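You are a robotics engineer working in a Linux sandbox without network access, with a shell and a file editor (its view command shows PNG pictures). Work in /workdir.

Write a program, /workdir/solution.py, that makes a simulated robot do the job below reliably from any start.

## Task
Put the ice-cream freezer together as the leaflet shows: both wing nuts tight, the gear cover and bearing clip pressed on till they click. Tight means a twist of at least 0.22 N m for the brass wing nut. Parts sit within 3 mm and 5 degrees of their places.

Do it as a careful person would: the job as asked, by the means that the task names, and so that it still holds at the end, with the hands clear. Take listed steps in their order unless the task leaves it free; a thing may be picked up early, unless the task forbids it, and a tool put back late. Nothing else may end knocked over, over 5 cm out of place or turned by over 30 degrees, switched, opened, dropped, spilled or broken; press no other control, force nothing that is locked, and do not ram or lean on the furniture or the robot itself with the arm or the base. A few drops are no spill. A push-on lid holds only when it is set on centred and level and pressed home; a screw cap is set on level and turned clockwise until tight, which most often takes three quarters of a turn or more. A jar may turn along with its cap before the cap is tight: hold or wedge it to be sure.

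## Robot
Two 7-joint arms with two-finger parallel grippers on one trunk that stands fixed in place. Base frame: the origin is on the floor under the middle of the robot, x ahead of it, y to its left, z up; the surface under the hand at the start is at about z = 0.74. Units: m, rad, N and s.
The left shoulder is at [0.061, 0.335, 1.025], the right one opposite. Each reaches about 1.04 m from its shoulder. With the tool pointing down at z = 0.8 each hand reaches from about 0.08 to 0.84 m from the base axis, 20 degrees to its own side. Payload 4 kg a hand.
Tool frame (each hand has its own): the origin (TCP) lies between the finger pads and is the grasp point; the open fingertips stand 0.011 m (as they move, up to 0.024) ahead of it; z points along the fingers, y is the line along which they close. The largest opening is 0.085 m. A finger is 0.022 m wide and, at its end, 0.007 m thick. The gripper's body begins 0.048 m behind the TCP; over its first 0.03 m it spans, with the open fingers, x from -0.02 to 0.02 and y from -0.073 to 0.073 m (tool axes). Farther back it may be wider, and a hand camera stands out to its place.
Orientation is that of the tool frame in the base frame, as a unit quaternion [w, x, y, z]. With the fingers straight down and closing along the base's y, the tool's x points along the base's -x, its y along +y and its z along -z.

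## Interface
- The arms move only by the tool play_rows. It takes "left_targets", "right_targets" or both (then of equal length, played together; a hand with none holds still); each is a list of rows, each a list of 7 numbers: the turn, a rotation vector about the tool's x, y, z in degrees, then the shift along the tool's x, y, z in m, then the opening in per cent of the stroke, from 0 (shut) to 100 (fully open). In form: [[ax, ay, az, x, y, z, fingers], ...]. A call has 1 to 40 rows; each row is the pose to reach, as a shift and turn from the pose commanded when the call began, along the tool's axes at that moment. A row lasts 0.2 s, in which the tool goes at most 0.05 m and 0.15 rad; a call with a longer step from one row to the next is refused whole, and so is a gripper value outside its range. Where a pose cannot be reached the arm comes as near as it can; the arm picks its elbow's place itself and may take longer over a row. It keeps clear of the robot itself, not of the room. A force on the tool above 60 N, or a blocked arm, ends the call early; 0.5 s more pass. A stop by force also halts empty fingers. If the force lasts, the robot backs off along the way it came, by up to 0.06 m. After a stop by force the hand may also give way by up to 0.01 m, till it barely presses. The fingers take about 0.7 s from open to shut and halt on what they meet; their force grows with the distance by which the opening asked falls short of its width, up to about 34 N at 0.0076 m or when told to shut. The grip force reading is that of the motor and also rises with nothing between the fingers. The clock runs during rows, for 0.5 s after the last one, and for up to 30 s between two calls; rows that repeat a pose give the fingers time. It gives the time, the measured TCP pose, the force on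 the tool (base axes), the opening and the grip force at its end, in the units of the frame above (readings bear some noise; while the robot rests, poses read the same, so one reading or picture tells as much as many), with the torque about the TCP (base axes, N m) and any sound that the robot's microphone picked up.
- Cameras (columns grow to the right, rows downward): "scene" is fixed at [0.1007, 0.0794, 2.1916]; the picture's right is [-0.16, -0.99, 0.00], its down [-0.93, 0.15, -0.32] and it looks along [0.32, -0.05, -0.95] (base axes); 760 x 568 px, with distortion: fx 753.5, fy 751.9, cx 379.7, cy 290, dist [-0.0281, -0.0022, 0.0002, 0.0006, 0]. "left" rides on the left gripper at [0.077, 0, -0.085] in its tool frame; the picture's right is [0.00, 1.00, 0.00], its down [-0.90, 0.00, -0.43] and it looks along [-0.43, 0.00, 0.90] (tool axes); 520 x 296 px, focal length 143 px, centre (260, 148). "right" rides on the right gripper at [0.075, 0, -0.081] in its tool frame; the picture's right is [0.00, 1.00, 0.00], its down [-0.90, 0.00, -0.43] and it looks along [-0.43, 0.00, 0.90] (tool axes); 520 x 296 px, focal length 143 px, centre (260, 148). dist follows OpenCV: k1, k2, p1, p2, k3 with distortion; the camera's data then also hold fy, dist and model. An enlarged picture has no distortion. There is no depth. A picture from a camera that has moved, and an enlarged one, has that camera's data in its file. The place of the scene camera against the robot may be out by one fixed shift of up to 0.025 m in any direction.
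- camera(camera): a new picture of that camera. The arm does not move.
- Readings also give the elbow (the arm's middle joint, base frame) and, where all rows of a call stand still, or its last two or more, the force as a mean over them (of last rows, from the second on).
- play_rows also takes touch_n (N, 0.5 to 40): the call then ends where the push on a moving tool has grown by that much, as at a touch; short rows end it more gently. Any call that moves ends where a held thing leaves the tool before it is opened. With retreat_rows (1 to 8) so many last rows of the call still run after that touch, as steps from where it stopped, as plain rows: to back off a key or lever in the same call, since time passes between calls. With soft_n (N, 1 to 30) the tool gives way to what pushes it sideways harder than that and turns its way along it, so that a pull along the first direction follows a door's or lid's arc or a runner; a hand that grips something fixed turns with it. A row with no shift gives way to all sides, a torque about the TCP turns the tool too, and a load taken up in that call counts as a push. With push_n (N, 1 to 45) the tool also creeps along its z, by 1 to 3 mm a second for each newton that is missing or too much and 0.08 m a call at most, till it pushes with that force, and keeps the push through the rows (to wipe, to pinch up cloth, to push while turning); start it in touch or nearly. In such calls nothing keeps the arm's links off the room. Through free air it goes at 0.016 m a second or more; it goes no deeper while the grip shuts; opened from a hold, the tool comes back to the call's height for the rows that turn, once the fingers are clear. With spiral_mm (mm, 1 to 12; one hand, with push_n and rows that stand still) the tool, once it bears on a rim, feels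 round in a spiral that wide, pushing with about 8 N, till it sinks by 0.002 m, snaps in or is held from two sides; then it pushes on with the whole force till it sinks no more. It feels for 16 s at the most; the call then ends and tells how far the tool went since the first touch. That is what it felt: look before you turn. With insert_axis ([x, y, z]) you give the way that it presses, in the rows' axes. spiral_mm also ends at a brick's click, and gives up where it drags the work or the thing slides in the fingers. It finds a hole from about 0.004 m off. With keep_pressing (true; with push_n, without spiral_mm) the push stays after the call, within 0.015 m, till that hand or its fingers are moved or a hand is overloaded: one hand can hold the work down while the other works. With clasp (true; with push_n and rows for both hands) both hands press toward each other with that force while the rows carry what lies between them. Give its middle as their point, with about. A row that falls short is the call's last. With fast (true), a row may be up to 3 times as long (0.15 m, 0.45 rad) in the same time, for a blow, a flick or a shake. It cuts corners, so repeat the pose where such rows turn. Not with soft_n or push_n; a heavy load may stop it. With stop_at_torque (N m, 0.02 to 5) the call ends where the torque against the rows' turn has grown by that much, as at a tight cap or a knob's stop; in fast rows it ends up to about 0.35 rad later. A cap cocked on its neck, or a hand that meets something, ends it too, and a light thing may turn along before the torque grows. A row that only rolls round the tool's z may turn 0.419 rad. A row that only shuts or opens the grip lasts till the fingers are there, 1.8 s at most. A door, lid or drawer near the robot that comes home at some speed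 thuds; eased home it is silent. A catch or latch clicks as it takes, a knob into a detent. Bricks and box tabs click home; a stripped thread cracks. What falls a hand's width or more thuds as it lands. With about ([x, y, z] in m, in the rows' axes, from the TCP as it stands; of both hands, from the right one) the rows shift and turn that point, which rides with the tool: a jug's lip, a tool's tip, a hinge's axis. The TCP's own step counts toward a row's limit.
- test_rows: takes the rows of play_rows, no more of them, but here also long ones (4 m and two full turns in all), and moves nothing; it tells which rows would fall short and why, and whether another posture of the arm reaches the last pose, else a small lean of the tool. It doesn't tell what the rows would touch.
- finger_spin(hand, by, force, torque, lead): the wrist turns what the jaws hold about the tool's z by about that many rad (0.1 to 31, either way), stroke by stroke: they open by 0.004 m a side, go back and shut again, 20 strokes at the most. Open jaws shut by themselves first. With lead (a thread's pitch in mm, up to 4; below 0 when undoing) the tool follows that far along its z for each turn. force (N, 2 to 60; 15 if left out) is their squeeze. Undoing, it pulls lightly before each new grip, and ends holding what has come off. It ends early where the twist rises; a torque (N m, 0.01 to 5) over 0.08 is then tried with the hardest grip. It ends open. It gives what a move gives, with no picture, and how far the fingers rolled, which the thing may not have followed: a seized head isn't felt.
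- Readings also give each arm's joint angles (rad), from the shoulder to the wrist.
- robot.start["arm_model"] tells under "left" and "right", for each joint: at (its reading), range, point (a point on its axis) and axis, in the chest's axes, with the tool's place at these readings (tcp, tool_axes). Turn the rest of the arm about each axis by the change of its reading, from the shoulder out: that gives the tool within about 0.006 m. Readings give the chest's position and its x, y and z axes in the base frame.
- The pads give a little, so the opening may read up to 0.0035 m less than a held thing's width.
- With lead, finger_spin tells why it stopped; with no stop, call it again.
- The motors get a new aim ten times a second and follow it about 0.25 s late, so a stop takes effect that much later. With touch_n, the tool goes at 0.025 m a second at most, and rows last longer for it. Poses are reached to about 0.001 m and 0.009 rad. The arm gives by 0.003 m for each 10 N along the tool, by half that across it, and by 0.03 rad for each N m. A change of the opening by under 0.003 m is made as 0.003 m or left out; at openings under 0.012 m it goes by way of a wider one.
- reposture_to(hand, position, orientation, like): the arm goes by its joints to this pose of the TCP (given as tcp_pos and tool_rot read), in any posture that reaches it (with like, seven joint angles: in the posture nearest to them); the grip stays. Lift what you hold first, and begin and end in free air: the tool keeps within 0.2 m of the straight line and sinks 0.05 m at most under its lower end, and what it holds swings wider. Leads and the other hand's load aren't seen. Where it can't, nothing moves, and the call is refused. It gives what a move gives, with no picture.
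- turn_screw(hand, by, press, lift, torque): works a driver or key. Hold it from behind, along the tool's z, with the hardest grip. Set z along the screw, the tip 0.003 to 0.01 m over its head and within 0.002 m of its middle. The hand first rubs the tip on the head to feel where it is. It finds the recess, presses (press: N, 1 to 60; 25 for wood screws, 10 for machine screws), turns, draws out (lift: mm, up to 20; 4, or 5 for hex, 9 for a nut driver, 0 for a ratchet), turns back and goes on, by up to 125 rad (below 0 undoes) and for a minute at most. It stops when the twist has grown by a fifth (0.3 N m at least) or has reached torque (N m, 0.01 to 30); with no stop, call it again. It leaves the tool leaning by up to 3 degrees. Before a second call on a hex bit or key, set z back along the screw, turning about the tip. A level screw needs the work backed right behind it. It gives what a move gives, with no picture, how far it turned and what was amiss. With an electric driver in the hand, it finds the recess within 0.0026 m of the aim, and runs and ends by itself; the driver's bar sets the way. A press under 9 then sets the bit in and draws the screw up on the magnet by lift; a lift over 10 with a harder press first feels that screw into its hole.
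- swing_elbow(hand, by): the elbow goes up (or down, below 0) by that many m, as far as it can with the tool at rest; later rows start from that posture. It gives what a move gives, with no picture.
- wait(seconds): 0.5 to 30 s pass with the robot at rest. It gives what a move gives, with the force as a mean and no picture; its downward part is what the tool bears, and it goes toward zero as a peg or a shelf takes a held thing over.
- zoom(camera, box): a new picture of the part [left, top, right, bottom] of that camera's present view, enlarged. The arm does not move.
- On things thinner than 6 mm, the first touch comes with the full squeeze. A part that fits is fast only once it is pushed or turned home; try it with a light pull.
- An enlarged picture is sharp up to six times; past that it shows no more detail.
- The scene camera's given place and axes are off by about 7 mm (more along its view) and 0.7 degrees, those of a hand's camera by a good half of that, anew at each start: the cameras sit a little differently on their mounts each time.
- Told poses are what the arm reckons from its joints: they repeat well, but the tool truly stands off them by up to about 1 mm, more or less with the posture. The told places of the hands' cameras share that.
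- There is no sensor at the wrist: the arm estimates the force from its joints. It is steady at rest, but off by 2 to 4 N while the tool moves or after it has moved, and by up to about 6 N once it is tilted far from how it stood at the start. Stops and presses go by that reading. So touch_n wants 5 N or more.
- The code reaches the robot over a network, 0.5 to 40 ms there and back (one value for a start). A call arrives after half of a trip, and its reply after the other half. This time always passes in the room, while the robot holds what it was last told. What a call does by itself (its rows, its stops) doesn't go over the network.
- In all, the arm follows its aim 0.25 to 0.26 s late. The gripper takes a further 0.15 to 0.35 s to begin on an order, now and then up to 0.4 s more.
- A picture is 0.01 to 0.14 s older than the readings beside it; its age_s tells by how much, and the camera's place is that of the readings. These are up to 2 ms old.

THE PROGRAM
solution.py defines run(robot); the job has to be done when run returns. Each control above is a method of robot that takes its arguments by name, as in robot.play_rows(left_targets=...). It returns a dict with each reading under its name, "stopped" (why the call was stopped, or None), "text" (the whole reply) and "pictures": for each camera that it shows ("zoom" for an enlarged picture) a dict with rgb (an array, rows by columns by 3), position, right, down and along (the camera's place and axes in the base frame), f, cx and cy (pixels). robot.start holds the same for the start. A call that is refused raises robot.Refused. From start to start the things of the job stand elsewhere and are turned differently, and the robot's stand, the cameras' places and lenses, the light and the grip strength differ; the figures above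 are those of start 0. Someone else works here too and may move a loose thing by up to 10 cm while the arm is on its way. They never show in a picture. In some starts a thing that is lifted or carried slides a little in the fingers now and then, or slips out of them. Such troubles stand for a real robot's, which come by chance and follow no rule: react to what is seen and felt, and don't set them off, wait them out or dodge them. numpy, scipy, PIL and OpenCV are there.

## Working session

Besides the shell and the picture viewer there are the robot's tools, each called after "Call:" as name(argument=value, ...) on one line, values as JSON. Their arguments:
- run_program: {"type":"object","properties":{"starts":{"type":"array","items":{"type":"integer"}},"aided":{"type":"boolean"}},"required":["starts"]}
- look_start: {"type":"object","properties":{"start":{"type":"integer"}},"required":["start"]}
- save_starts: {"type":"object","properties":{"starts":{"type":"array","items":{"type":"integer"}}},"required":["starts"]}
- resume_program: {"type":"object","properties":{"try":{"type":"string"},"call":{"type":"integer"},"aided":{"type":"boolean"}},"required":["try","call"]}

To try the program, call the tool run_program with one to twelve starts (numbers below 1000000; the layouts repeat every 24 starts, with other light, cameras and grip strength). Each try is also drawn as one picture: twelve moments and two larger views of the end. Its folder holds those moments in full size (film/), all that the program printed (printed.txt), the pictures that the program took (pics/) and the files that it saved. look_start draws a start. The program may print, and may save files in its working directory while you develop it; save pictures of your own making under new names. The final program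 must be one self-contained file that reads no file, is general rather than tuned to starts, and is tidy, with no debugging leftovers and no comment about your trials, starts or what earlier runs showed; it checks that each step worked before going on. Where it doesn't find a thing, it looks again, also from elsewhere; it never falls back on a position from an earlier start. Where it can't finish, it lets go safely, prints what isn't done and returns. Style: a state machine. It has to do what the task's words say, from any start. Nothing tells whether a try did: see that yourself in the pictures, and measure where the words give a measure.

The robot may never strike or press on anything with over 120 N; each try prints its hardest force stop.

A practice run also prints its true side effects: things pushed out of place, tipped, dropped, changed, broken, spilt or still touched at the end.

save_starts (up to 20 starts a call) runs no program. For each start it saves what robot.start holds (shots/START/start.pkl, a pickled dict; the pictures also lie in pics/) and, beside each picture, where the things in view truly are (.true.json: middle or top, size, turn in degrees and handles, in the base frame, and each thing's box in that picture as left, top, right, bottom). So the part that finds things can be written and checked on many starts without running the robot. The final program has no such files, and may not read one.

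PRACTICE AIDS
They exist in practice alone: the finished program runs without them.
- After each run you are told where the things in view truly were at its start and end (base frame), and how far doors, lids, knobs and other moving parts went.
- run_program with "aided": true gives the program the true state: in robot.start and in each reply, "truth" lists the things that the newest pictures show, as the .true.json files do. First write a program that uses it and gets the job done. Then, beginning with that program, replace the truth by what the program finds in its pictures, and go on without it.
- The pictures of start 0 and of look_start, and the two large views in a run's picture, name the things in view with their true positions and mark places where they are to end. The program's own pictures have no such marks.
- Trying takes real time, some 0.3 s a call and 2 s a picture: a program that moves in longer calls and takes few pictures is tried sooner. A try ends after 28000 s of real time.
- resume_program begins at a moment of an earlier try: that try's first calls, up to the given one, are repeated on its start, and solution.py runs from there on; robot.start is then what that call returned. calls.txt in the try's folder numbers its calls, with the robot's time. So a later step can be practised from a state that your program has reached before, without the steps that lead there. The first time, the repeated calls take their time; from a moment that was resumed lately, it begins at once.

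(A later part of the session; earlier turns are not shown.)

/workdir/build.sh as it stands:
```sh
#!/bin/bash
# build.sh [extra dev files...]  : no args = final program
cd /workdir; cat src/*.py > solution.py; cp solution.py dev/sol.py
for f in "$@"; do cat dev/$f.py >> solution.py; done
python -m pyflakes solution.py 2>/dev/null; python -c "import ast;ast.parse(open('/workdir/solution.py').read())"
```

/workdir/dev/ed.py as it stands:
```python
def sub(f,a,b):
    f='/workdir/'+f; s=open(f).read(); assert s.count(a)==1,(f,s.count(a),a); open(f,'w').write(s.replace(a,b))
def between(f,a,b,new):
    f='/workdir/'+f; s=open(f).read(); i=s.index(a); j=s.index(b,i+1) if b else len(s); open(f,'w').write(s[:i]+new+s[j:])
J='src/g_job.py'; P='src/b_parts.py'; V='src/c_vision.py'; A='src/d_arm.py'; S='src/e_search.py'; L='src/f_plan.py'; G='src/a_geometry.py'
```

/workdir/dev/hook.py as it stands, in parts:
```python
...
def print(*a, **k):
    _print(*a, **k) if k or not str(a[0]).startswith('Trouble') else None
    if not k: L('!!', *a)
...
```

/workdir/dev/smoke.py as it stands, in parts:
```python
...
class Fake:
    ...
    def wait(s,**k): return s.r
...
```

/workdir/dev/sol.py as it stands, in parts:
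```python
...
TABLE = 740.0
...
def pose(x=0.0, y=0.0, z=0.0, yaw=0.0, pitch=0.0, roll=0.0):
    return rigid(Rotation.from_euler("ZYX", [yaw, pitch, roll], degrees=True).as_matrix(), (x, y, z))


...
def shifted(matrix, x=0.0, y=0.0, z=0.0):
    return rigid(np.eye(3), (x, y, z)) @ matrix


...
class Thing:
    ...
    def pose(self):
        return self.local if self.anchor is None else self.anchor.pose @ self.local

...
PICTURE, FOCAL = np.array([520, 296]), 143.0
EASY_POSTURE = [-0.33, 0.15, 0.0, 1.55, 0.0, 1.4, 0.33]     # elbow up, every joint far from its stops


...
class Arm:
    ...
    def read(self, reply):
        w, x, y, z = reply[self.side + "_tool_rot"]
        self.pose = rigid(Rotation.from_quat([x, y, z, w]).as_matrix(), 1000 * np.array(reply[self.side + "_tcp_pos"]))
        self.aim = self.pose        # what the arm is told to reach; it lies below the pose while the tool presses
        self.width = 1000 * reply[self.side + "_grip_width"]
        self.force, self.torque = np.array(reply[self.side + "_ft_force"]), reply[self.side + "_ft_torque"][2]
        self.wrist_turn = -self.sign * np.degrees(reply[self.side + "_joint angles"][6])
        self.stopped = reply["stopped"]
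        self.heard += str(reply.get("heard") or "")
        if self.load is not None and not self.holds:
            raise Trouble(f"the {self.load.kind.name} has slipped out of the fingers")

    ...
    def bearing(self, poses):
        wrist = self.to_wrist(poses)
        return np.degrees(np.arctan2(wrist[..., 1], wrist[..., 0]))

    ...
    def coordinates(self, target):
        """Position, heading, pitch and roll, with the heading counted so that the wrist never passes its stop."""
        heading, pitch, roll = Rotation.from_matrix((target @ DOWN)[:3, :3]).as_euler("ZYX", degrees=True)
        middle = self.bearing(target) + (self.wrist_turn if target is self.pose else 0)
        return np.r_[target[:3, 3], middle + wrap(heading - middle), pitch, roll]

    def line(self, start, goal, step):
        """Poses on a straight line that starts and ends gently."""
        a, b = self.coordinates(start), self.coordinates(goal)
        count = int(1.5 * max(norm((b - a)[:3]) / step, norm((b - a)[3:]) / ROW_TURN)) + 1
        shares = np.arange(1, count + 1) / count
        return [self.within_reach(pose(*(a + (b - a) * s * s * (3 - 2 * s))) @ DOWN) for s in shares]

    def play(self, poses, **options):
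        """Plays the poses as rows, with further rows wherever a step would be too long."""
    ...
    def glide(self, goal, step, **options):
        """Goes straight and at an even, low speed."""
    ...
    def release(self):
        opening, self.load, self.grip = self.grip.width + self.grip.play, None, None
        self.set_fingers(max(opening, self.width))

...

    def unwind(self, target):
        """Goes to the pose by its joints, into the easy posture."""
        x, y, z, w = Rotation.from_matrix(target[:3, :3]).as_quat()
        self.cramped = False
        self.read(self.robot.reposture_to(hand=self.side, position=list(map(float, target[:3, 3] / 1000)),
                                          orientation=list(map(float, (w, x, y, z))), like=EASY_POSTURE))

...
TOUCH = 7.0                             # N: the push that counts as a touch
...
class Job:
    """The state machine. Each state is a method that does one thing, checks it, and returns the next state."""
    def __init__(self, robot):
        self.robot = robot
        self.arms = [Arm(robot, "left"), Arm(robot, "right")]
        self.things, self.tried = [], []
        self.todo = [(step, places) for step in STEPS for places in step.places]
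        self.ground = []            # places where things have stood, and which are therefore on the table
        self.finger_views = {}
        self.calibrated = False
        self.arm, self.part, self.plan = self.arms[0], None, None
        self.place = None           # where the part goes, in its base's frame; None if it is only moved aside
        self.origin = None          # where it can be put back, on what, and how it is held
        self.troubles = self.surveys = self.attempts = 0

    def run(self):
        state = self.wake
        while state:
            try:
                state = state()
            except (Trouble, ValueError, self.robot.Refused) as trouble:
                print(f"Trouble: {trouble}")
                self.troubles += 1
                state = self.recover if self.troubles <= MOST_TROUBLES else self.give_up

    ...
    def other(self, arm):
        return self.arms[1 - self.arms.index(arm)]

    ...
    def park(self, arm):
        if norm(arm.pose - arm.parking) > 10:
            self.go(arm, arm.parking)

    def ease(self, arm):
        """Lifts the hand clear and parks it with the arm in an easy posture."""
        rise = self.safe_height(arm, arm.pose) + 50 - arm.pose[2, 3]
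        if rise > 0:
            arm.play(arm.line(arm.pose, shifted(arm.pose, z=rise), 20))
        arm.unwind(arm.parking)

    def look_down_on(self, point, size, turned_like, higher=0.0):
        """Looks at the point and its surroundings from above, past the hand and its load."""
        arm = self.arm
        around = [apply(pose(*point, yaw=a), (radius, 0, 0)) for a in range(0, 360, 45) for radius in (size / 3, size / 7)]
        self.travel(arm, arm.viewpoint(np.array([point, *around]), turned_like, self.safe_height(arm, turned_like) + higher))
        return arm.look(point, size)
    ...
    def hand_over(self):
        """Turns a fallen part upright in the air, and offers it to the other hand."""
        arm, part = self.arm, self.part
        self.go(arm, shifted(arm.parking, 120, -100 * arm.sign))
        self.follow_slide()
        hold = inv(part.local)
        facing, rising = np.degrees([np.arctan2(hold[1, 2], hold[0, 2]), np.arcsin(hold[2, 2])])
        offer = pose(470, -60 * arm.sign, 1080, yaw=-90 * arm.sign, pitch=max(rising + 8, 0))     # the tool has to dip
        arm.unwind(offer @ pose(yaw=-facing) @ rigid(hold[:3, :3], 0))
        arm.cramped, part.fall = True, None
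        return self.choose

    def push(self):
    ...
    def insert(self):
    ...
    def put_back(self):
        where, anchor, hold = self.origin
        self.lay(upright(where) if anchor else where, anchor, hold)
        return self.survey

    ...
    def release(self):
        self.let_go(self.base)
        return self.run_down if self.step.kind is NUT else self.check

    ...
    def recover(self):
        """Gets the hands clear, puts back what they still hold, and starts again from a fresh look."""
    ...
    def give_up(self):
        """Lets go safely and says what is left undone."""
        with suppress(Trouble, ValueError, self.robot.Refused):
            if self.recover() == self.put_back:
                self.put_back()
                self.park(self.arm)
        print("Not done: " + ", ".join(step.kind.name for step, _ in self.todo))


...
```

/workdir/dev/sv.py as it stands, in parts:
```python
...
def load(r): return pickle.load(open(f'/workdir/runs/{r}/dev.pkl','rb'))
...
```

```bash
cd /workdir; sed -n 294,301p runs/032_start263/calls.txt; cp solution.py /tmp/solution_dev.py; cat > solution.py <<'E'
import numpy as np
from scipy.spatial.transform import Rotation
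EASY=[-0.33, 0.15, 0.0, 1.55, 0.0, 1.4, 0.33]
def show(tag,r): print(tag, np.round(r['right_tcp_pos'],3), np.round(np.degrees(r['right_joint angles'])), np.round(r['right_elbow'],3), r['right_grip_width'], r['stopped'], [k for k in r if 'reach' in k])
def run(robot):
    r=robot.wait(seconds=0.5); show('start',r)
    pos,rot=r['right_tcp_pos'],r['right_tool_rot']
    def rep(tag,p,q,like):
        try:
            r=robot.reposture_to(hand='right',position=list(p),orientation=list(q),**(dict(like=like) if like else {})); show(tag,r); return True
        except robot.Refused as e: print(tag,'refused',e)
    if rep('here',pos,rot,EASY): return
    if rep('park',[0.4,-0.45,1.08],[0,1,0,0],EASY): return
    if rep('park high',[0.4,-0.45,1.2],[0,1,0,0],EASY): return
    if rep('park any',[0.4,-0.45,1.08],[0,1,0,0],None):
        rep('park',[0.4,-0.45,1.08],[0,1,0,0],EASY); return
    try: show('elbow',robot.swing_elbow(hand='right',by=0.2))
    except robot.Refused as e: print('elbow refused',e)
    rep('park',[0.4,-0.45,1.08],[0,1,0,0],EASY)
E
```

```text
294 538.8 s reposture_to
295 538.9 s zoom
296 541.0 s play_rows
297 542.5 s play_rows
298 545.2 s play_rows
299 546.0 s play_rows
300 546.7 s play_rows
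301 547.4 s play_rows
```

Call:
resume_program(try="032_start263", call=297, aided=true)

```text
start 263: the program ran to its end; ended at 547 s after 6 calls; force stops 0; side effects: ic scraper1 is still touched; picture: runs/034_start263/film.png
truly, at the start (base frame, m): wooden freezer tub middle [0.65, 0.034, 0.827], turned -91.0 degrees; cream cylinder middle [0.831, 0.015, 0.802], turned 57.0 degrees; dasher middle [0.622, 0.258, 0.82], turned -104.0 degrees; white scraper middle [0.733, 0.391, 0.804], turned -69.0 degrees; white scraper middle [0.709, 0.454, 0.804], turned 111.0 degrees; cylinder lid middle [0.843, 0.209, 0.749], turned -151.0 degrees; blue gear frame middle [0.774, -0.27, 0.76], turned -84.0 degrees; black spacer middle [0.6, 0.45, 0.753], turned -8.0 degrees; black spacer middle [0.819, 0.453, 0.753], turned -37.0 degrees; brass crown gear middle [0.603, -0.253, 0.751], turned -91.0 degrees; freezer crank middle [0.51, -0.207, 0.751], turned 166.0 degrees; brass wing nut middle [0.495, -0.091, 0.751], turned -169.0 degrees; brass wing nut middle [0.666, -0.492, 0.751], turned -134.0 degrees; blue gear cover middle [0.784, -0.175, 0.754], turned -83.0 degrees; black bearing clip middle [0.608, -0.356, 0.75], turned -96.0 degrees
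truly, at the end (base frame, m): wooden freezer tub middle [0.65, 0.034, 0.827], turned -91.0 degrees; cream cylinder middle [0.65, 0.033, 0.814], turned 83.0 degrees; dasher middle [0.652, 0.032, 0.836], turned -88.0 degrees; white scraper middle [0.652, 0.006, 0.82], turned -89.0 degrees; white scraper middle [0.393, -0.45, 1.02], turned 0.0 degrees; cylinder lid middle [0.843, 0.209, 0.749], turned -151.0 degrees; blue gear frame middle [0.774, -0.27, 0.76], turned -84.0 degrees; black spacer middle [0.6, 0.45, 0.753], turned -8.0 degrees; black spacer middle [0.819, 0.453, 0.753], turned -37.0 degrees; brass crown gear middle [0.603, -0.253, 0.751], turned -91.0 degrees; freezer crank middle [0.51, -0.207, 0.751], turned 166.0 degrees; brass wing nut middle [0.495, -0.091, 0.751], turned -169.0 degrees; brass wing nut middle [0.666, -0.492, 0.751], turned -134.0 degrees; blue gear cover middle [0.784, -0.175, 0.754], turned -83.0 degrees; black bearing clip middle [0.608, -0.356, 0.75], turned -96.0 degrees
start [ 0.47  -0.13   1.167] [149. -24. 111.  72.   6.  88.  57.] [ 0.211 -0.406  1.41 ] 0.0145 None []
here refused it found no way there; nothing moved
park refused it found no way there; nothing moved
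park high refused it found no way there; nothing moved
park any [ 0.399 -0.45   1.079] [ 96. -19.  97.  95.  20.  83.  -1.] [ 0.088 -0.462  1.424] 0.0145 None []
park refused it found no way there; nothing moved
```

```bash
cd /workdir; grep -h " r reposture" runs/028_start26*/log.txt | sed -e "s/{'position.*\]} //" | cut -c1-150 | head -30; grep -h " l reposture" runs/028_start263/log.txt | sed -e "s/{'position.*\]} //" | cut -c1-150 | head; python3 - <<'E'
import pickle,glob,numpy as np
from scipy.spatial.transform import Rotation as R
s=pickle.load(open(sorted(glob.glob('shots/*/start.pkl'))[0],'rb'))
m=s['arm_model']['right']
def fk(q):
    T=np.eye(4); pts=[]
    for i in range(7):
        p=np.array(m['point'][i]); a=np.array(m['axis'][i]); Rm=R.from_rotvec(a/np.linalg.norm(a)*(q[i]-m['at'][i])).as_matrix()
        pts.append(T[:3,:3]@p+T[:3,3])
        M=np.eye(4); M[:3,:3]=Rm; M[:3,3]=p-Rm@p; T=T@M
    return T[:3,:3]@np.array(m['tcp'])+T[:3,3]+(0,0,1.025), pts[3]+(0,0,1.025)
for a,b in (([96,-19,97,95,20,83,-1],[-19,7,0,93,0,80,20]),([149,-24,111,72,6,88,57],[-19,7,0,93,0,80,20])):
    for t in np.linspace(0,1,9):
        q=np.radians(np.array(a)*(1-t)+np.array(b)*t); print(np.round(fk(q),3).ravel())
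    print()
E
```

```text
[  2   15.5]   r reposture_to (399.8 -449.9 1079.8 0.2 0.0 -0.0)  F(-0 1 -1) Tz-0.02 w85.1 J80,20,1443  
[497  752.3]   r reposture_to (399.9 -450.3 1079.8 0.2 -0.1 -0.2)  F(-1 1 -0) Tz0.22 w55.9 J80,20,1443  
[  2   14.2]   r reposture_to (400.0 -449.8 1079.7 -0.1 0.1 -0.2)  F(-1 1 -0) Tz0.11 w85.3 J80,19,1442  
[557  890.4]   r reposture_to (399.7 -450.3 1080.2 -0.1 -0.1 0.0)  F(0 1 1) Tz-0.01 w56.2 J80,19,1443  
[  2   14.7]   r reposture_to (400.2 -450.0 1080.3 0.1 0.1 -0.2)  F(-0 2 -1) Tz-0.05 w85.3 J80,19,1442  
[515  817.2]   r reposture_to (399.9 -449.8 1079.7 0.1 -0.2 0.2)  F(2 -1 -0) Tz-0.09 w56.5 J80,20,1443  
[  2   13.5]   r reposture_to (400.2 -450.3 1080.0 -0.2 0.2 0.2)  F(0 1 -1) Tz-0.10 w85.3 J81,19,1442  
[832 1376.8]   r reposture_to (399.8 -449.5 1080.1 0.2 -0.1 -0.2)  F(1 -0 -1) Tz-0.15 w56.7 J80,19,1443  
[846 1397.0]   r reposture_to (399.5 -450.3 1080.3 -0.1 0.0 0.2)  F(1 0 -4) Tz0.00 w26.0 J80,20,1443  
[925 1546.0]   r reposture_to (399.7 -450.1 1079.6 0.1 -0.0 0.1)  F(1 1 -3) Tz0.13 w31.9 J80,20,1443  
[  1    6.8]   l reposture_to (399.8 450.4 1080.4 -0.2 0.1 0.1)  F(1 1 1) Tz0.16 w85.3 J80,20,1443  
[ 96  219.0]   l reposture_to (400.0 449.9 1080.4 0.2 0.0 -0.2)  F(1 0 0) Tz0.05 w20.8 J80,20,1443  
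[202  385.8]   l reposture_to (399.8 449.9 1080.3 -0.1 0.1 -0.3)  F(3 -1 1) Tz0.10 w22.9 J81,21,1442  
[291  526.7]   l reposture_to (400.0 450.3 1080.0 0.2 -0.1 0.1)  F(2 -1 2) Tz0.08 w19.9 J80,20,1443  
[334  620.2]   l reposture_to (470.1 -60.0 1080.5 -89.7 -78.9 -0.3)  F(3 3 0) Tz-0.72 w6.1 J18,102,1211  
[344  640.1]   l reposture_to (400.4 449.8 1080.2 0.0 0.0 0.1)  F(2 -1 -0) Tz0.18 w19.9 J80,19,1442  
[423  740.4]   l reposture_to (399.3 450.6 1080.3 0.1 0.0 -0.0)  F(2 -0 2) Tz-0.03 w46.8 J80,20,1443  
[694 1163.1]   l reposture_to (400.1 450.2 1080.7 -0.1 0.1 -0.0)  F(2 0 1) Tz0.13 w56.1 J81,20,1442  
[ 0.399 -0.452  1.079  0.086 -0.459  1.425]
[ 0.392 -0.454  1.107  0.055 -0.438  1.432]
[ 0.386 -0.452  1.128  0.036 -0.412  1.437]
[ 0.384 -0.448  1.139  0.029 -0.385  1.441]
[ 0.385 -0.444  1.14   0.034 -0.36   1.444]
[ 0.389 -0.441  1.132  0.048 -0.343  1.445]
[ 0.393 -0.441  1.117  0.067 -0.335  1.446]
[ 0.398 -0.443  1.098  0.088 -0.338  1.445]
[ 0.402 -0.446  1.078  0.107 -0.352  1.443]

[ 0.464 -0.127  1.168  0.209 -0.403  1.412]
[ 0.463 -0.184  1.201  0.155 -0.432  1.422]
[ 0.454 -0.231  1.222  0.103 -0.433  1.431]
[ 0.445 -0.267  1.227  0.064 -0.415  1.437]
[ 0.439 -0.298  1.216  0.043 -0.385  1.442]
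[ 0.436 -0.33   1.192  0.044 -0.356  1.445]
[ 0.432 -0.367  1.158  0.06  -0.337  1.446]
[ 0.421 -0.407  1.118  0.085 -0.335  1.445]
[ 0.402 -0.446  1.078  0.107 -0.352  1.443]
```

```bash
cd /workdir; cat > solution.py <<'E'
import numpy as np
EASY=[-0.33, 0.15, 0.0, 1.55, 0.0, 1.4, 0.33]
def show(tag,r): print(tag, np.round(r['right_tcp_pos'],3), np.round(np.degrees(r['right_joint angles'])), np.round(r['right_elbow'],3), r['right_grip_width'], r['stopped'], [k for k in r if 'reach' in k])
def run(robot):
    r=robot.wait(seconds=0.5); show('start',r)
    pos,rot=r['right_tcp_pos'],r['right_tool_rot']
    def rep(tag,p,q,like):
        try:
            r=robot.reposture_to(hand='right',position=list(p),orientation=list(q),**(dict(like=like) if like else {})); show(tag,r); return r
        except robot.Refused as e: print(tag,'refused',e)
    P=[0.4,-0.45,1.08]; D=[0,1,0,0]
    r=rep('park any',P,D,None)
    for k in range(4):
        q=np.array(r['right_joint angles'])
        if rep('easy',P,D,EASY): return
        for share in (0.5,0.25):
            n=rep(f'share {share}',P,D,list(map(float,q+(np.array(EASY)-q)*share)))
            if n: r=n; break
        else: break
    if rep('behind',[0.3,-0.4,1.13],D,[-0.3,-0.2,0,1.7,0,1.6,0.3]):
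        rep('easy',P,D,EASY)
E
```

```text
(no output)
```

Call:
resume_program(try="032_start263", call=297, aided=true)

```text
start 263: the program ran to its end; ended at 557 s after 16 calls; force stops 0; side effects: ic scraper1 is still touched; picture: runs/035_start263/film.png
truly, at the start (base frame, m): wooden freezer tub middle [0.65, 0.034, 0.827], turned -91.0 degrees; cream cylinder middle [0.831, 0.015, 0.802], turned 57.0 degrees; dasher middle [0.622, 0.258, 0.82], turned -104.0 degrees; white scraper middle [0.733, 0.391, 0.804], turned -69.0 degrees; white scraper middle [0.709, 0.454, 0.804], turned 111.0 degrees; cylinder lid middle [0.843, 0.209, 0.749], turned -151.0 degrees; blue gear frame middle [0.774, -0.27, 0.76], turned -84.0 degrees; black spacer middle [0.6, 0.45, 0.753], turned -8.0 degrees; black spacer middle [0.819, 0.453, 0.753], turned -37.0 degrees; brass crown gear middle [0.603, -0.253, 0.751], turned -91.0 degrees; freezer crank middle [0.51, -0.207, 0.751], turned 166.0 degrees; brass wing nut middle [0.495, -0.091, 0.751], turned -169.0 degrees; brass wing nut middle [0.666, -0.492, 0.751], turned -134.0 degrees; blue gear cover middle [0.784, -0.175, 0.754], turned -83.0 degrees; black bearing clip middle [0.608, -0.356, 0.75], turned -96.0 degrees
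truly, at the end (base frame, m): wooden freezer tub middle [0.65, 0.034, 0.827], turned -91.0 degrees; cream cylinder middle [0.65, 0.033, 0.814], turned 83.0 degrees; dasher middle [0.652, 0.032, 0.836], turned -88.0 degrees; white scraper middle [0.652, 0.006, 0.82], turned -89.0 degrees; white scraper middle [0.394, -0.451, 1.02], turned 0.0 degrees; cylinder lid middle [0.843, 0.209, 0.749], turned -151.0 degrees; blue gear frame middle [0.774, -0.27, 0.76], turned -84.0 degrees; black spacer middle [0.6, 0.45, 0.753], turned -8.0 degrees; black spacer middle [0.819, 0.453, 0.753], turned -37.0 degrees; brass crown gear middle [0.603, -0.253, 0.751], turned -91.0 degrees; freezer crank middle [0.51, -0.207, 0.751], turned 166.0 degrees; brass wing nut middle [0.495, -0.091, 0.751], turned -169.0 degrees; brass wing nut middle [0.666, -0.492, 0.751], turned -134.0 degrees; blue gear cover middle [0.784, -0.175, 0.754], turned -83.0 degrees; black bearing clip middle [0.608, -0.356, 0.75], turned -96.0 degrees
start [ 0.47  -0.13   1.167] [149. -24. 111.  72.   6.  88.  57.] [ 0.211 -0.406  1.41 ] 0.0145 None []
park any [ 0.4  -0.45  1.08] [ 96. -19.  98.  94.  19.  83.  -1.] [ 0.087 -0.46   1.424] 0.0145 None []
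easy refused it found no way there; nothing moved
share 0.5 refused it found no way there; nothing moved
share 0.25 [ 0.4  -0.45  1.08] [ 96. -20.  96.  94.  20.  84.  -2.] [ 0.087 -0.469  1.421] 0.0145 None []
easy refused it found no way there; nothing moved
share 0.5 refused it found no way there; nothing moved
share 0.25 [ 0.4  -0.45  1.08] [ 96. -21.  95.  94.  21.  84.  -3.] [ 0.087 -0.473  1.42 ] 0.0145 None []
easy refused it found no way there; nothing moved
share 0.5 refused it found no way there; nothing moved
share 0.25 [ 0.4  -0.45  1.08] [ 96. -22.  94.  94.  22.  84.  -4.] [ 0.087 -0.477  1.418] 0.0145 None []
easy refused it found no way there; nothing moved
share 0.5 refused it found no way there; nothing moved
share 0.25 [ 0.4  -0.45  1.08] [ 96. -22.  94.  94.  22.  84.  -4.] [ 0.087 -0.477  1.418] 0.0145 None []
behind [ 0.3  -0.4   1.13] [-13.  -9.   3.  99.   1.  90.  16.] [-0.005 -0.321  1.44 ] 0.0145 None []
easy [ 0.4   -0.45   1.079] [-19.   7.   1.  93.   0.  80.  20.] [ 0.106 -0.351  1.442] 0.0145 None []
```

```bash
cd /workdir; python3 - <<'E'
import sys; sys.path.insert(0,'dev')
from ed import *
sub(A, """EASY_POSTURE = [-0.33, 0.15, 0.0, 1.55, 0.0, 1.4, 0.33]     # elbow up, every joint far from its stops
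""", """EASY_POSTURE = (-0.33, 0.15, 0.0, 1.55, 0.0, 1.4, 0.33)     # elbow up, every joint far from its stops
TUCKED_POSTURE = (-0.3, -0.2, 0.0, 1.7, 0.0, 1.6, 0.3)      # the same with the elbow drawn back
""")
sub(A, """        self.wrist_turn = -self.sign * np.degrees(reply[self.side + "_joint angles"][6])
        self.stopped = reply["stopped"]
""", """        self.joints, self.stopped = reply[self.side + "_joint angles"], reply["stopped"]
""")
sub(A, """        middle = self.bearing(target) + (self.wrist_turn if target is self.pose else 0)
""", """        middle = self.bearing(target) - (self.sign * np.degrees(self.joints[6]) if target is self.pose else 0)
""")
sub(A, '''    def unwind(self, target):
        """Goes to the pose by its joints, into the easy posture."""''', '''    def unwind(self, target, posture=EASY_POSTURE):
        """Goes to the pose by its joints, and as nearly into that posture as it can."""''')
sub(A, "like=EASY_POSTURE))", "like=list(map(float, posture))))")
sub(J, """            arm.play(arm.line(arm.pose, shifted(arm.pose, z=rise), 20))
        arm.unwind(arm.parking)
""", """            arm.play(arm.line(arm.pose, shifted(arm.pose, z=rise), 20))
        try:
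            arm.unwind(arm.parking)
        except self.robot.Refused:      # a shoulder that has wound up comes free by way of the tucked posture
            arm.unwind(arm.parking, arm.joints)
            arm.unwind(shifted(arm.parking, -100, -50 * arm.sign, 50), TUCKED_POSTURE)
            arm.unwind(arm.parking)
""")
sub(J, """        arm.cramped, part.fall = True, None
        return self.choose
""", """        arm.cramped = self.other(arm).cramped = True
        part.fall = None
        return self.choose
""")
sub(J, """        with suppress(Trouble, ValueError, self.robot.Refused):
            if self.recover() == self.put_back:
                self.put_back()
                self.park(self.arm)
        print(""", """        with suppress(*self.faults):
            if self.recover() == self.put_back:
                self.put_back()
        for arm in self.arms:
            with suppress(*self.faults):
                if arm.holds:           # it cannot be brought back, so it is set down on whatever is under it
                    arm.glide(shifted(arm.pose, z=TABLE + 20 - arm.pose[2, 3]), 5, touch_n=TOUCH)
                    arm.release()
                self.ease(arm)
        print(""")
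sub(J, "            except (Trouble, ValueError, self.robot.Refused) as trouble:", "            except self.faults as trouble:")
sub(J, """        self.robot = robot
        self.arms =""", """        self.robot, self.faults = robot, (Trouble, ValueError, robot.Refused)
        self.arms =""")
E
grep -n "wrist_turn" src/*.py dev/*.py | grep -v "dev/sol.py" | head
cat > dev/easetest.py <<'E'
def wake(s):
    s.ease(s.arms[1])
Job.wake=wake
_init=Arm.__init__
def init(s,robot,side):
    robot.start.setdefault('pictures',{})[side]=dict(right=(1,0,0),down=(0,1,0),along=(0,0,1))
    if side+'_tool_rot' not in robot.start: robot.start.update({k:v for k,v in robot.wait(seconds=0.5).items() if k!='pictures'})
    _init(s,robot,side); s.opening=0
Arm.__init__=init
E
./build.sh hook easetest
```

```text
(no output)
```

Call:
resume_program(try="032_start263", call=299, aided=true)

```text
start 263: the program ran to its end; ended at 557 s after 4 calls; force stops 0; side effects: ic scraper1 is still touched; picture: runs/036_start263/film.png
truly, at the start (base frame, m): wooden freezer tub middle [0.65, 0.034, 0.827], turned -91.0 degrees; cream cylinder middle [0.831, 0.015, 0.802], turned 57.0 degrees; dasher middle [0.622, 0.258, 0.82], turned -104.0 degrees; white scraper middle [0.733, 0.391, 0.804], turned -69.0 degrees; white scraper middle [0.709, 0.454, 0.804], turned 111.0 degrees; cylinder lid middle [0.843, 0.209, 0.749], turned -151.0 degrees; blue gear frame middle [0.774, -0.27, 0.76], turned -84.0 degrees; black spacer middle [0.6, 0.45, 0.753], turned -8.0 degrees; black spacer middle [0.819, 0.453, 0.753], turned -37.0 degrees; brass crown gear middle [0.603, -0.253, 0.751], turned -91.0 degrees; freezer crank middle [0.51, -0.207, 0.751], turned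 166.0 degrees; brass wing nut middle [0.495, -0.091, 0.751], turned -169.0 degrees; brass wing nut middle [0.666, -0.492, 0.751], turned -134.0 degrees; blue gear cover middle [0.784, -0.175, 0.754], turned -83.0 degrees; black bearing clip middle [0.608, -0.356, 0.75], turned -96.0 degrees
truly, at the end (base frame, m): wooden freezer tub middle [0.65, 0.034, 0.827], turned -91.0 degrees; cream cylinder middle [0.65, 0.033, 0.814], turned 83.0 degrees; dasher middle [0.652, 0.032, 0.836], turned -88.0 degrees; white scraper middle [0.652, 0.006, 0.82], turned -89.0 degrees; white scraper middle [0.394, -0.45, 1.021], turned 0.0 degrees; cylinder lid middle [0.843, 0.209, 0.749], turned -151.0 degrees; blue gear frame middle [0.774, -0.27, 0.76], turned -84.0 degrees; black spacer middle [0.6, 0.45, 0.753], turned -8.0 degrees; black spacer middle [0.819, 0.453, 0.753], turned -37.0 degrees; brass crown gear middle [0.603, -0.253, 0.751], turned -91.0 degrees; freezer crank middle [0.51, -0.207, 0.751], turned 166.0 degrees; brass wing nut middle [0.495, -0.091, 0.751], turned -169.0 degrees; brass wing nut middle [0.666, -0.492, 0.751], turned -134.0 degrees; blue gear cover middle [0.784, -0.175, 0.754], turned -83.0 degrees; black bearing clip middle [0.608, -0.356, 0.75], turned -96.0 degrees
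left 14 t 557.2
```

```bash
cd /workdir; sed -e 's/e([^)]*)//' -e "s/{'position.*\]} //" runs/036_start263/log.txt | cut -c1-180
```

```text
[  0    0.0] == wake cream cylinder
[  2  550.1]   r reposture_to (399.9 -449.7 1079.8 0.1 -0.1 -0.1)  F(1 0 -1) Tz0.00 w14.5 J97,-29,86,95,29,88,-12,1397  
[  3  555.8]   r reposture_to (300.4 -400.0 1129.9 -0.3 -0.0 -0.1)  F(2 -2 -1) Tz-0.03 w14.5 J-14,-9,2,99,0,90,16,1441  
[  4  557.2]   r reposture_to (400.2 -450.1 1080.3 -0.3 -0.0 -0.1)  F(-0 1 -1) Tz-0.13 w14.5 J-16,7,5,93,-1,80,20,1443  
[  4  557.2] !! left 14 t 557.2
```

```bash
cd /workdir; ./build.sh; awk 'length>125' solution.py | wc -l; timeout 500 python3 dev/plantest.py "range(0,24,5)" 2>&1 | tail -8 | cut -c1-250
```

```text
0
0: >tubL0[-15.   0.  75.] cylL0 dasL-10 scrL-5 scrL-15 lidL-5 spaL-10 spaL-10 fraR10 nutR0 nutR-20 geaL-5 craL0 covR-25 cliR0 4s
5: cylL0 dasL0 scrL-20 scrL-30 lidL0 spaL0 spaL0 fraR-5 nutR0 nutR-15 geaR-5 craL0 covR-20 cliL-10 1s
10: cylL-10 dasL0 scrL0 scrL0 lidL0 spaL0 spaL0 fraR0 nutR0 nutR-15 geaL0 craL0 covR-20 cliL-10 1s
15: >tubL0[-60.   0.  75.] cylL0 dasL-5 scrL-10 scrL-15 lidL0 spaR0 spaL-5 >covR0[459.97552403  90.02447597] fraR15 nutR0 nutL-15 geaR-15 craL0 covR-30 cliR0 4s
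20: >tubR0[-30.  45.  15.] cylL-20 dasL-5 scrL0 scrL-5 lidL0 spaL0 spaR-20 >cliR-20[ 520. -120.] fraR-15 nutR0 nutR-10 geaL-25 craR-15 covR-5 cliL-15 6s
```

```bash
cd /workdir
cp -r src /tmp/src_037; ./build.sh hook; python3 -m pyflakes dev/sol.py
```

```text
python3.13: No module named pyflakes
```

```bash
cd /workdir; cat build.sh; which pyflakes ruff flake8 pylint; head -30 src/a_geometry.py
```

```text
#!/bin/bash
# build.sh [extra dev files...]  : no args = final program
cd /workdir; cat src/*.py > solution.py; cp solution.py dev/sol.py
for f in "$@"; do cat dev/$f.py >> solution.py; done
python -m pyflakes solution.py 2>/dev/null; python -c "import ast;ast.parse(open('/workdir/solution.py').read())"
"""Assembles the hand-cranked ice-cream freezer, step by step as the leaflet shows.

Every part is a small model made of prisms and tubes. The models are fitted to the pictures of the hand cameras, and
they also serve to choose grasps that are within reach and clear of everything else.
Lengths are in mm and angles in degrees; a pose is a 4 x 4 matrix.
"""
from contextlib import suppress
from dataclasses import dataclass, field, replace
from functools import cached_property, lru_cache
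from itertools import product

import cv2
import numpy as np
from numpy.linalg import inv, norm
from scipy.ndimage import distance_transform_edt
from scipy.spatial import ConvexHull, KDTree
from scipy.spatial.transform import Rotation

TABLE = 740.0


class Trouble(Exception):
    """Something did not go as planned; the text says what."""


# ---------------------------------------------------------------------------------------------------------- geometry

def rigid(rotation, position):
    matrix = np.eye(4)
    matrix[:3, :3], matrix[:3, 3] = rotation, positionwhich: no pyflakes in (/usr/local/sbin:/usr/local/bin:/usr/sbin:/usr/bin:/sbin:/bin)
which: no ruff in (/usr/local/sbin:/usr/local/bin:/usr/sbin:/usr/bin:/sbin:/bin)
which: no flake8 in (/usr/local/sbin:/usr/local/bin:/usr/sbin:/usr/bin:/sbin:/bin)
which: no pylint in (/usr/local/sbin:/usr/local/bin:/usr/sbin:/usr/bin:/sbin:/bin)
```

```bash
cd /workdir; cat > dev/lint.py <<'E'
import ast,builtins,symtable,sys,re,collections
src=open('/workdir/dev/sol.py').read(); tree=ast.parse(src)
top=symtable.symtable(src,'sol','exec')
defined={s.get_name() for s in top.get_symbols() if s.is_assigned() or s.is_imported() or s.is_namespace()}
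loads=collections.Counter(n.id for n in ast.walk(tree) if isinstance(n,ast.Name) and isinstance(n.ctx,ast.Load))
attrs=collections.Counter(n.attr for n in ast.walk(tree) if isinstance(n,ast.Attribute) and isinstance(n.ctx,ast.Load))
def walk(t):
    for s in t.get_symbols():
        if s.is_global() and s.is_referenced() and s.get_name() not in defined and not hasattr(builtins,s.get_name()): print('undefined',s.get_name(),t.get_name())
    for c in t.get_children(): walk(c)
walk(top)
for n in sorted(defined):
    if not loads[n] and n!='run': print('unused global',n)
for c in ast.walk(tree):
    if isinstance(c,ast.ClassDef):
        for f in c.body:
            n=f.name if isinstance(f,ast.FunctionDef) else f.target.id if isinstance(f,ast.AnnAssign) else None
            if n and not attrs[n] and not n.startswith('__'): print('unused member',c.name,n)
    if isinstance(c,ast.FunctionDef):
        st={n.id for n in ast.walk(c) if isinstance(n,ast.Name) and isinstance(n.ctx,ast.Store)}|{a.arg for a in c.args.args}
        ld={n.id for n in ast.walk(c) if isinstance(n,ast.Name) and isinstance(n.ctx,ast.Load)}
        for n in st-ld-{'_','self'}: print('unused local',c.name,n)
    if isinstance(c,ast.Attribute) and isinstance(c.ctx,ast.Store) and not attrs[c.attr]: print('unread attribute',c.attr)
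for i,l in enumerate(src.split('\n'),1):
    if len(l)>125 or l!=l.rstrip(): print('line',i)
E
sed -i 's#python -m pyflakes solution.py 2>/dev/null;#python dev/lint.py;#' build.sh; ./build.sh hook
```

```text
unused local edges eye
```

```bash
cd /workdir; grep -n -A22 "def edges" src/a_geometry.py | head -90
```

```text
116:    def edges(self, eye):
117-        return self.frame_lines
118-
119-    def skin(self):
120-        rim = np.r_[self.outline, along_lines(self.outline, np.roll(self.outline, 1, 0), 5.0, 99)[0]]
121-        low, high = self.outline.min(0), self.outline.max(0)
122-        face = np.array(list(product(spread(low[0], high[0]), spread(low[1], high[1]), (self.z0, self.z1))))
123-        return np.r_[[(x, y, z) for x, y in rim for z in spread(self.z0, self.z1)], face[self.gap(face) < 1e-6]]
124-
125-    def gap(self, points):
126-        return (self.normals @ points.T - self.offsets[:, None]).max(0)
127-
128-    def hides(self, points, eye, margin):
129-        room = self.offsets + margin - points @ self.normals.T
130-        rate = (eye - points) @ self.normals.T
131-        rate[np.abs(rate) < 1e-9] = 1e-9
132-        enters = np.where(rate < 0, room / rate, 0).max(1)
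133-        leaves = np.where(rate > 0, room / rate, 1).min(1)
134-        return np.maximum(enters, 0) < np.minimum(leaves, 1)
135-
136-
137-def box(x0, x1, y0, y1, z0, z1, colour=None, **options):
138-    return Prism(list(product((x0, x1), (y0, y1))), z0, z1, colour, **options)
--
152:    def edges(self, eye):
153-        half = np.arccos(min(1.0, self.radius / max(np.hypot(eye[0], eye[1]), 1e-6)))
154-        angles = np.arctan2(eye[1], eye[0]) + np.array([half, -half])
155-        feet = np.c_[self.radius * np.cos(angles), self.radius * np.sin(angles), [self.z0] * 2]
156-        return joined([self.rims, along_lines(feet, feet + (0, 0, self.z1 - self.z0))])
157-
158-    def skin(self):
159-        rings = set(product({self.radius, self.bore or self.radius}, spread(self.z0, self.z1)))
160-        rings |= set(product(spread(self.bore, self.radius), (self.z0, self.z1)))
161-        return np.array([(r * np.cos(a), r * np.sin(a), z) for r, z in rings
162-                         for a in np.linspace(0, 2 * np.pi, int(1.3 * r) + 4, endpoint=False)])
163-
164-    def gap(self, points):
165-        r = np.hypot(points[:, 0], points[:, 1])
166-        inner = self.bore - r if self.bore else -r - self.radius
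167-        return np.max([r - self.radius, inner, self.z0 - points[:, 2], points[:, 2] - self.z1], axis=0)
168-
169-    def hides(self, points, eye, margin):
170-        ray = eye - points
171-        rise = np.where(np.abs(ray[:, 2]) < 1e-9, 1e-9, ray[:, 2])
172-        ends = (np.array([[self.z0 - margin], [self.z1 + margin]]) - points[:, 2]) / rise
173-        first, last = np.clip(np.sort(ends, axis=0), 0, 1)
174-        nearest = np.clip(-(points[:, :2] * ray[:, :2]).sum(1) / ((ray[:, :2] ** 2).sum(1) + 1e-12), first, last)
--
213:    def edges(self, eye):
214-        """The edges that the shape itself does not hide from an eye."""
215-        pairs = list(self.marks)
216-        for solid, into in zip(self.solids, self.into):
217-            if solid.drawn:
218-                points, tangents = solid.edges(apply(into, eye))
219-                pairs.append((apply(solid.at, points), tangents @ solid.at[:3, :3].T))
220-        points, tangents = joined(pairs)
221-        seen = ~self.hides(points, eye, -0.15)
222-        return points[seen], tangents[seen]
223-
224-    def hides(self, points, eye, margin):
225-        hidden = np.zeros(len(points), bool)
226-        for solid, into in zip(self.solids, self.into):
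227-            hidden |= solid.hides(apply(into, points), apply(into, eye), margin)
228-        return hidden
229-
230-    def gap(self, points):
231-        """About the distance of each point from the shape; below zero inside it."""
232-        return np.min([solid.gap(apply(into, points)) for solid, into in zip(self.solids, self.into)], axis=0)
```

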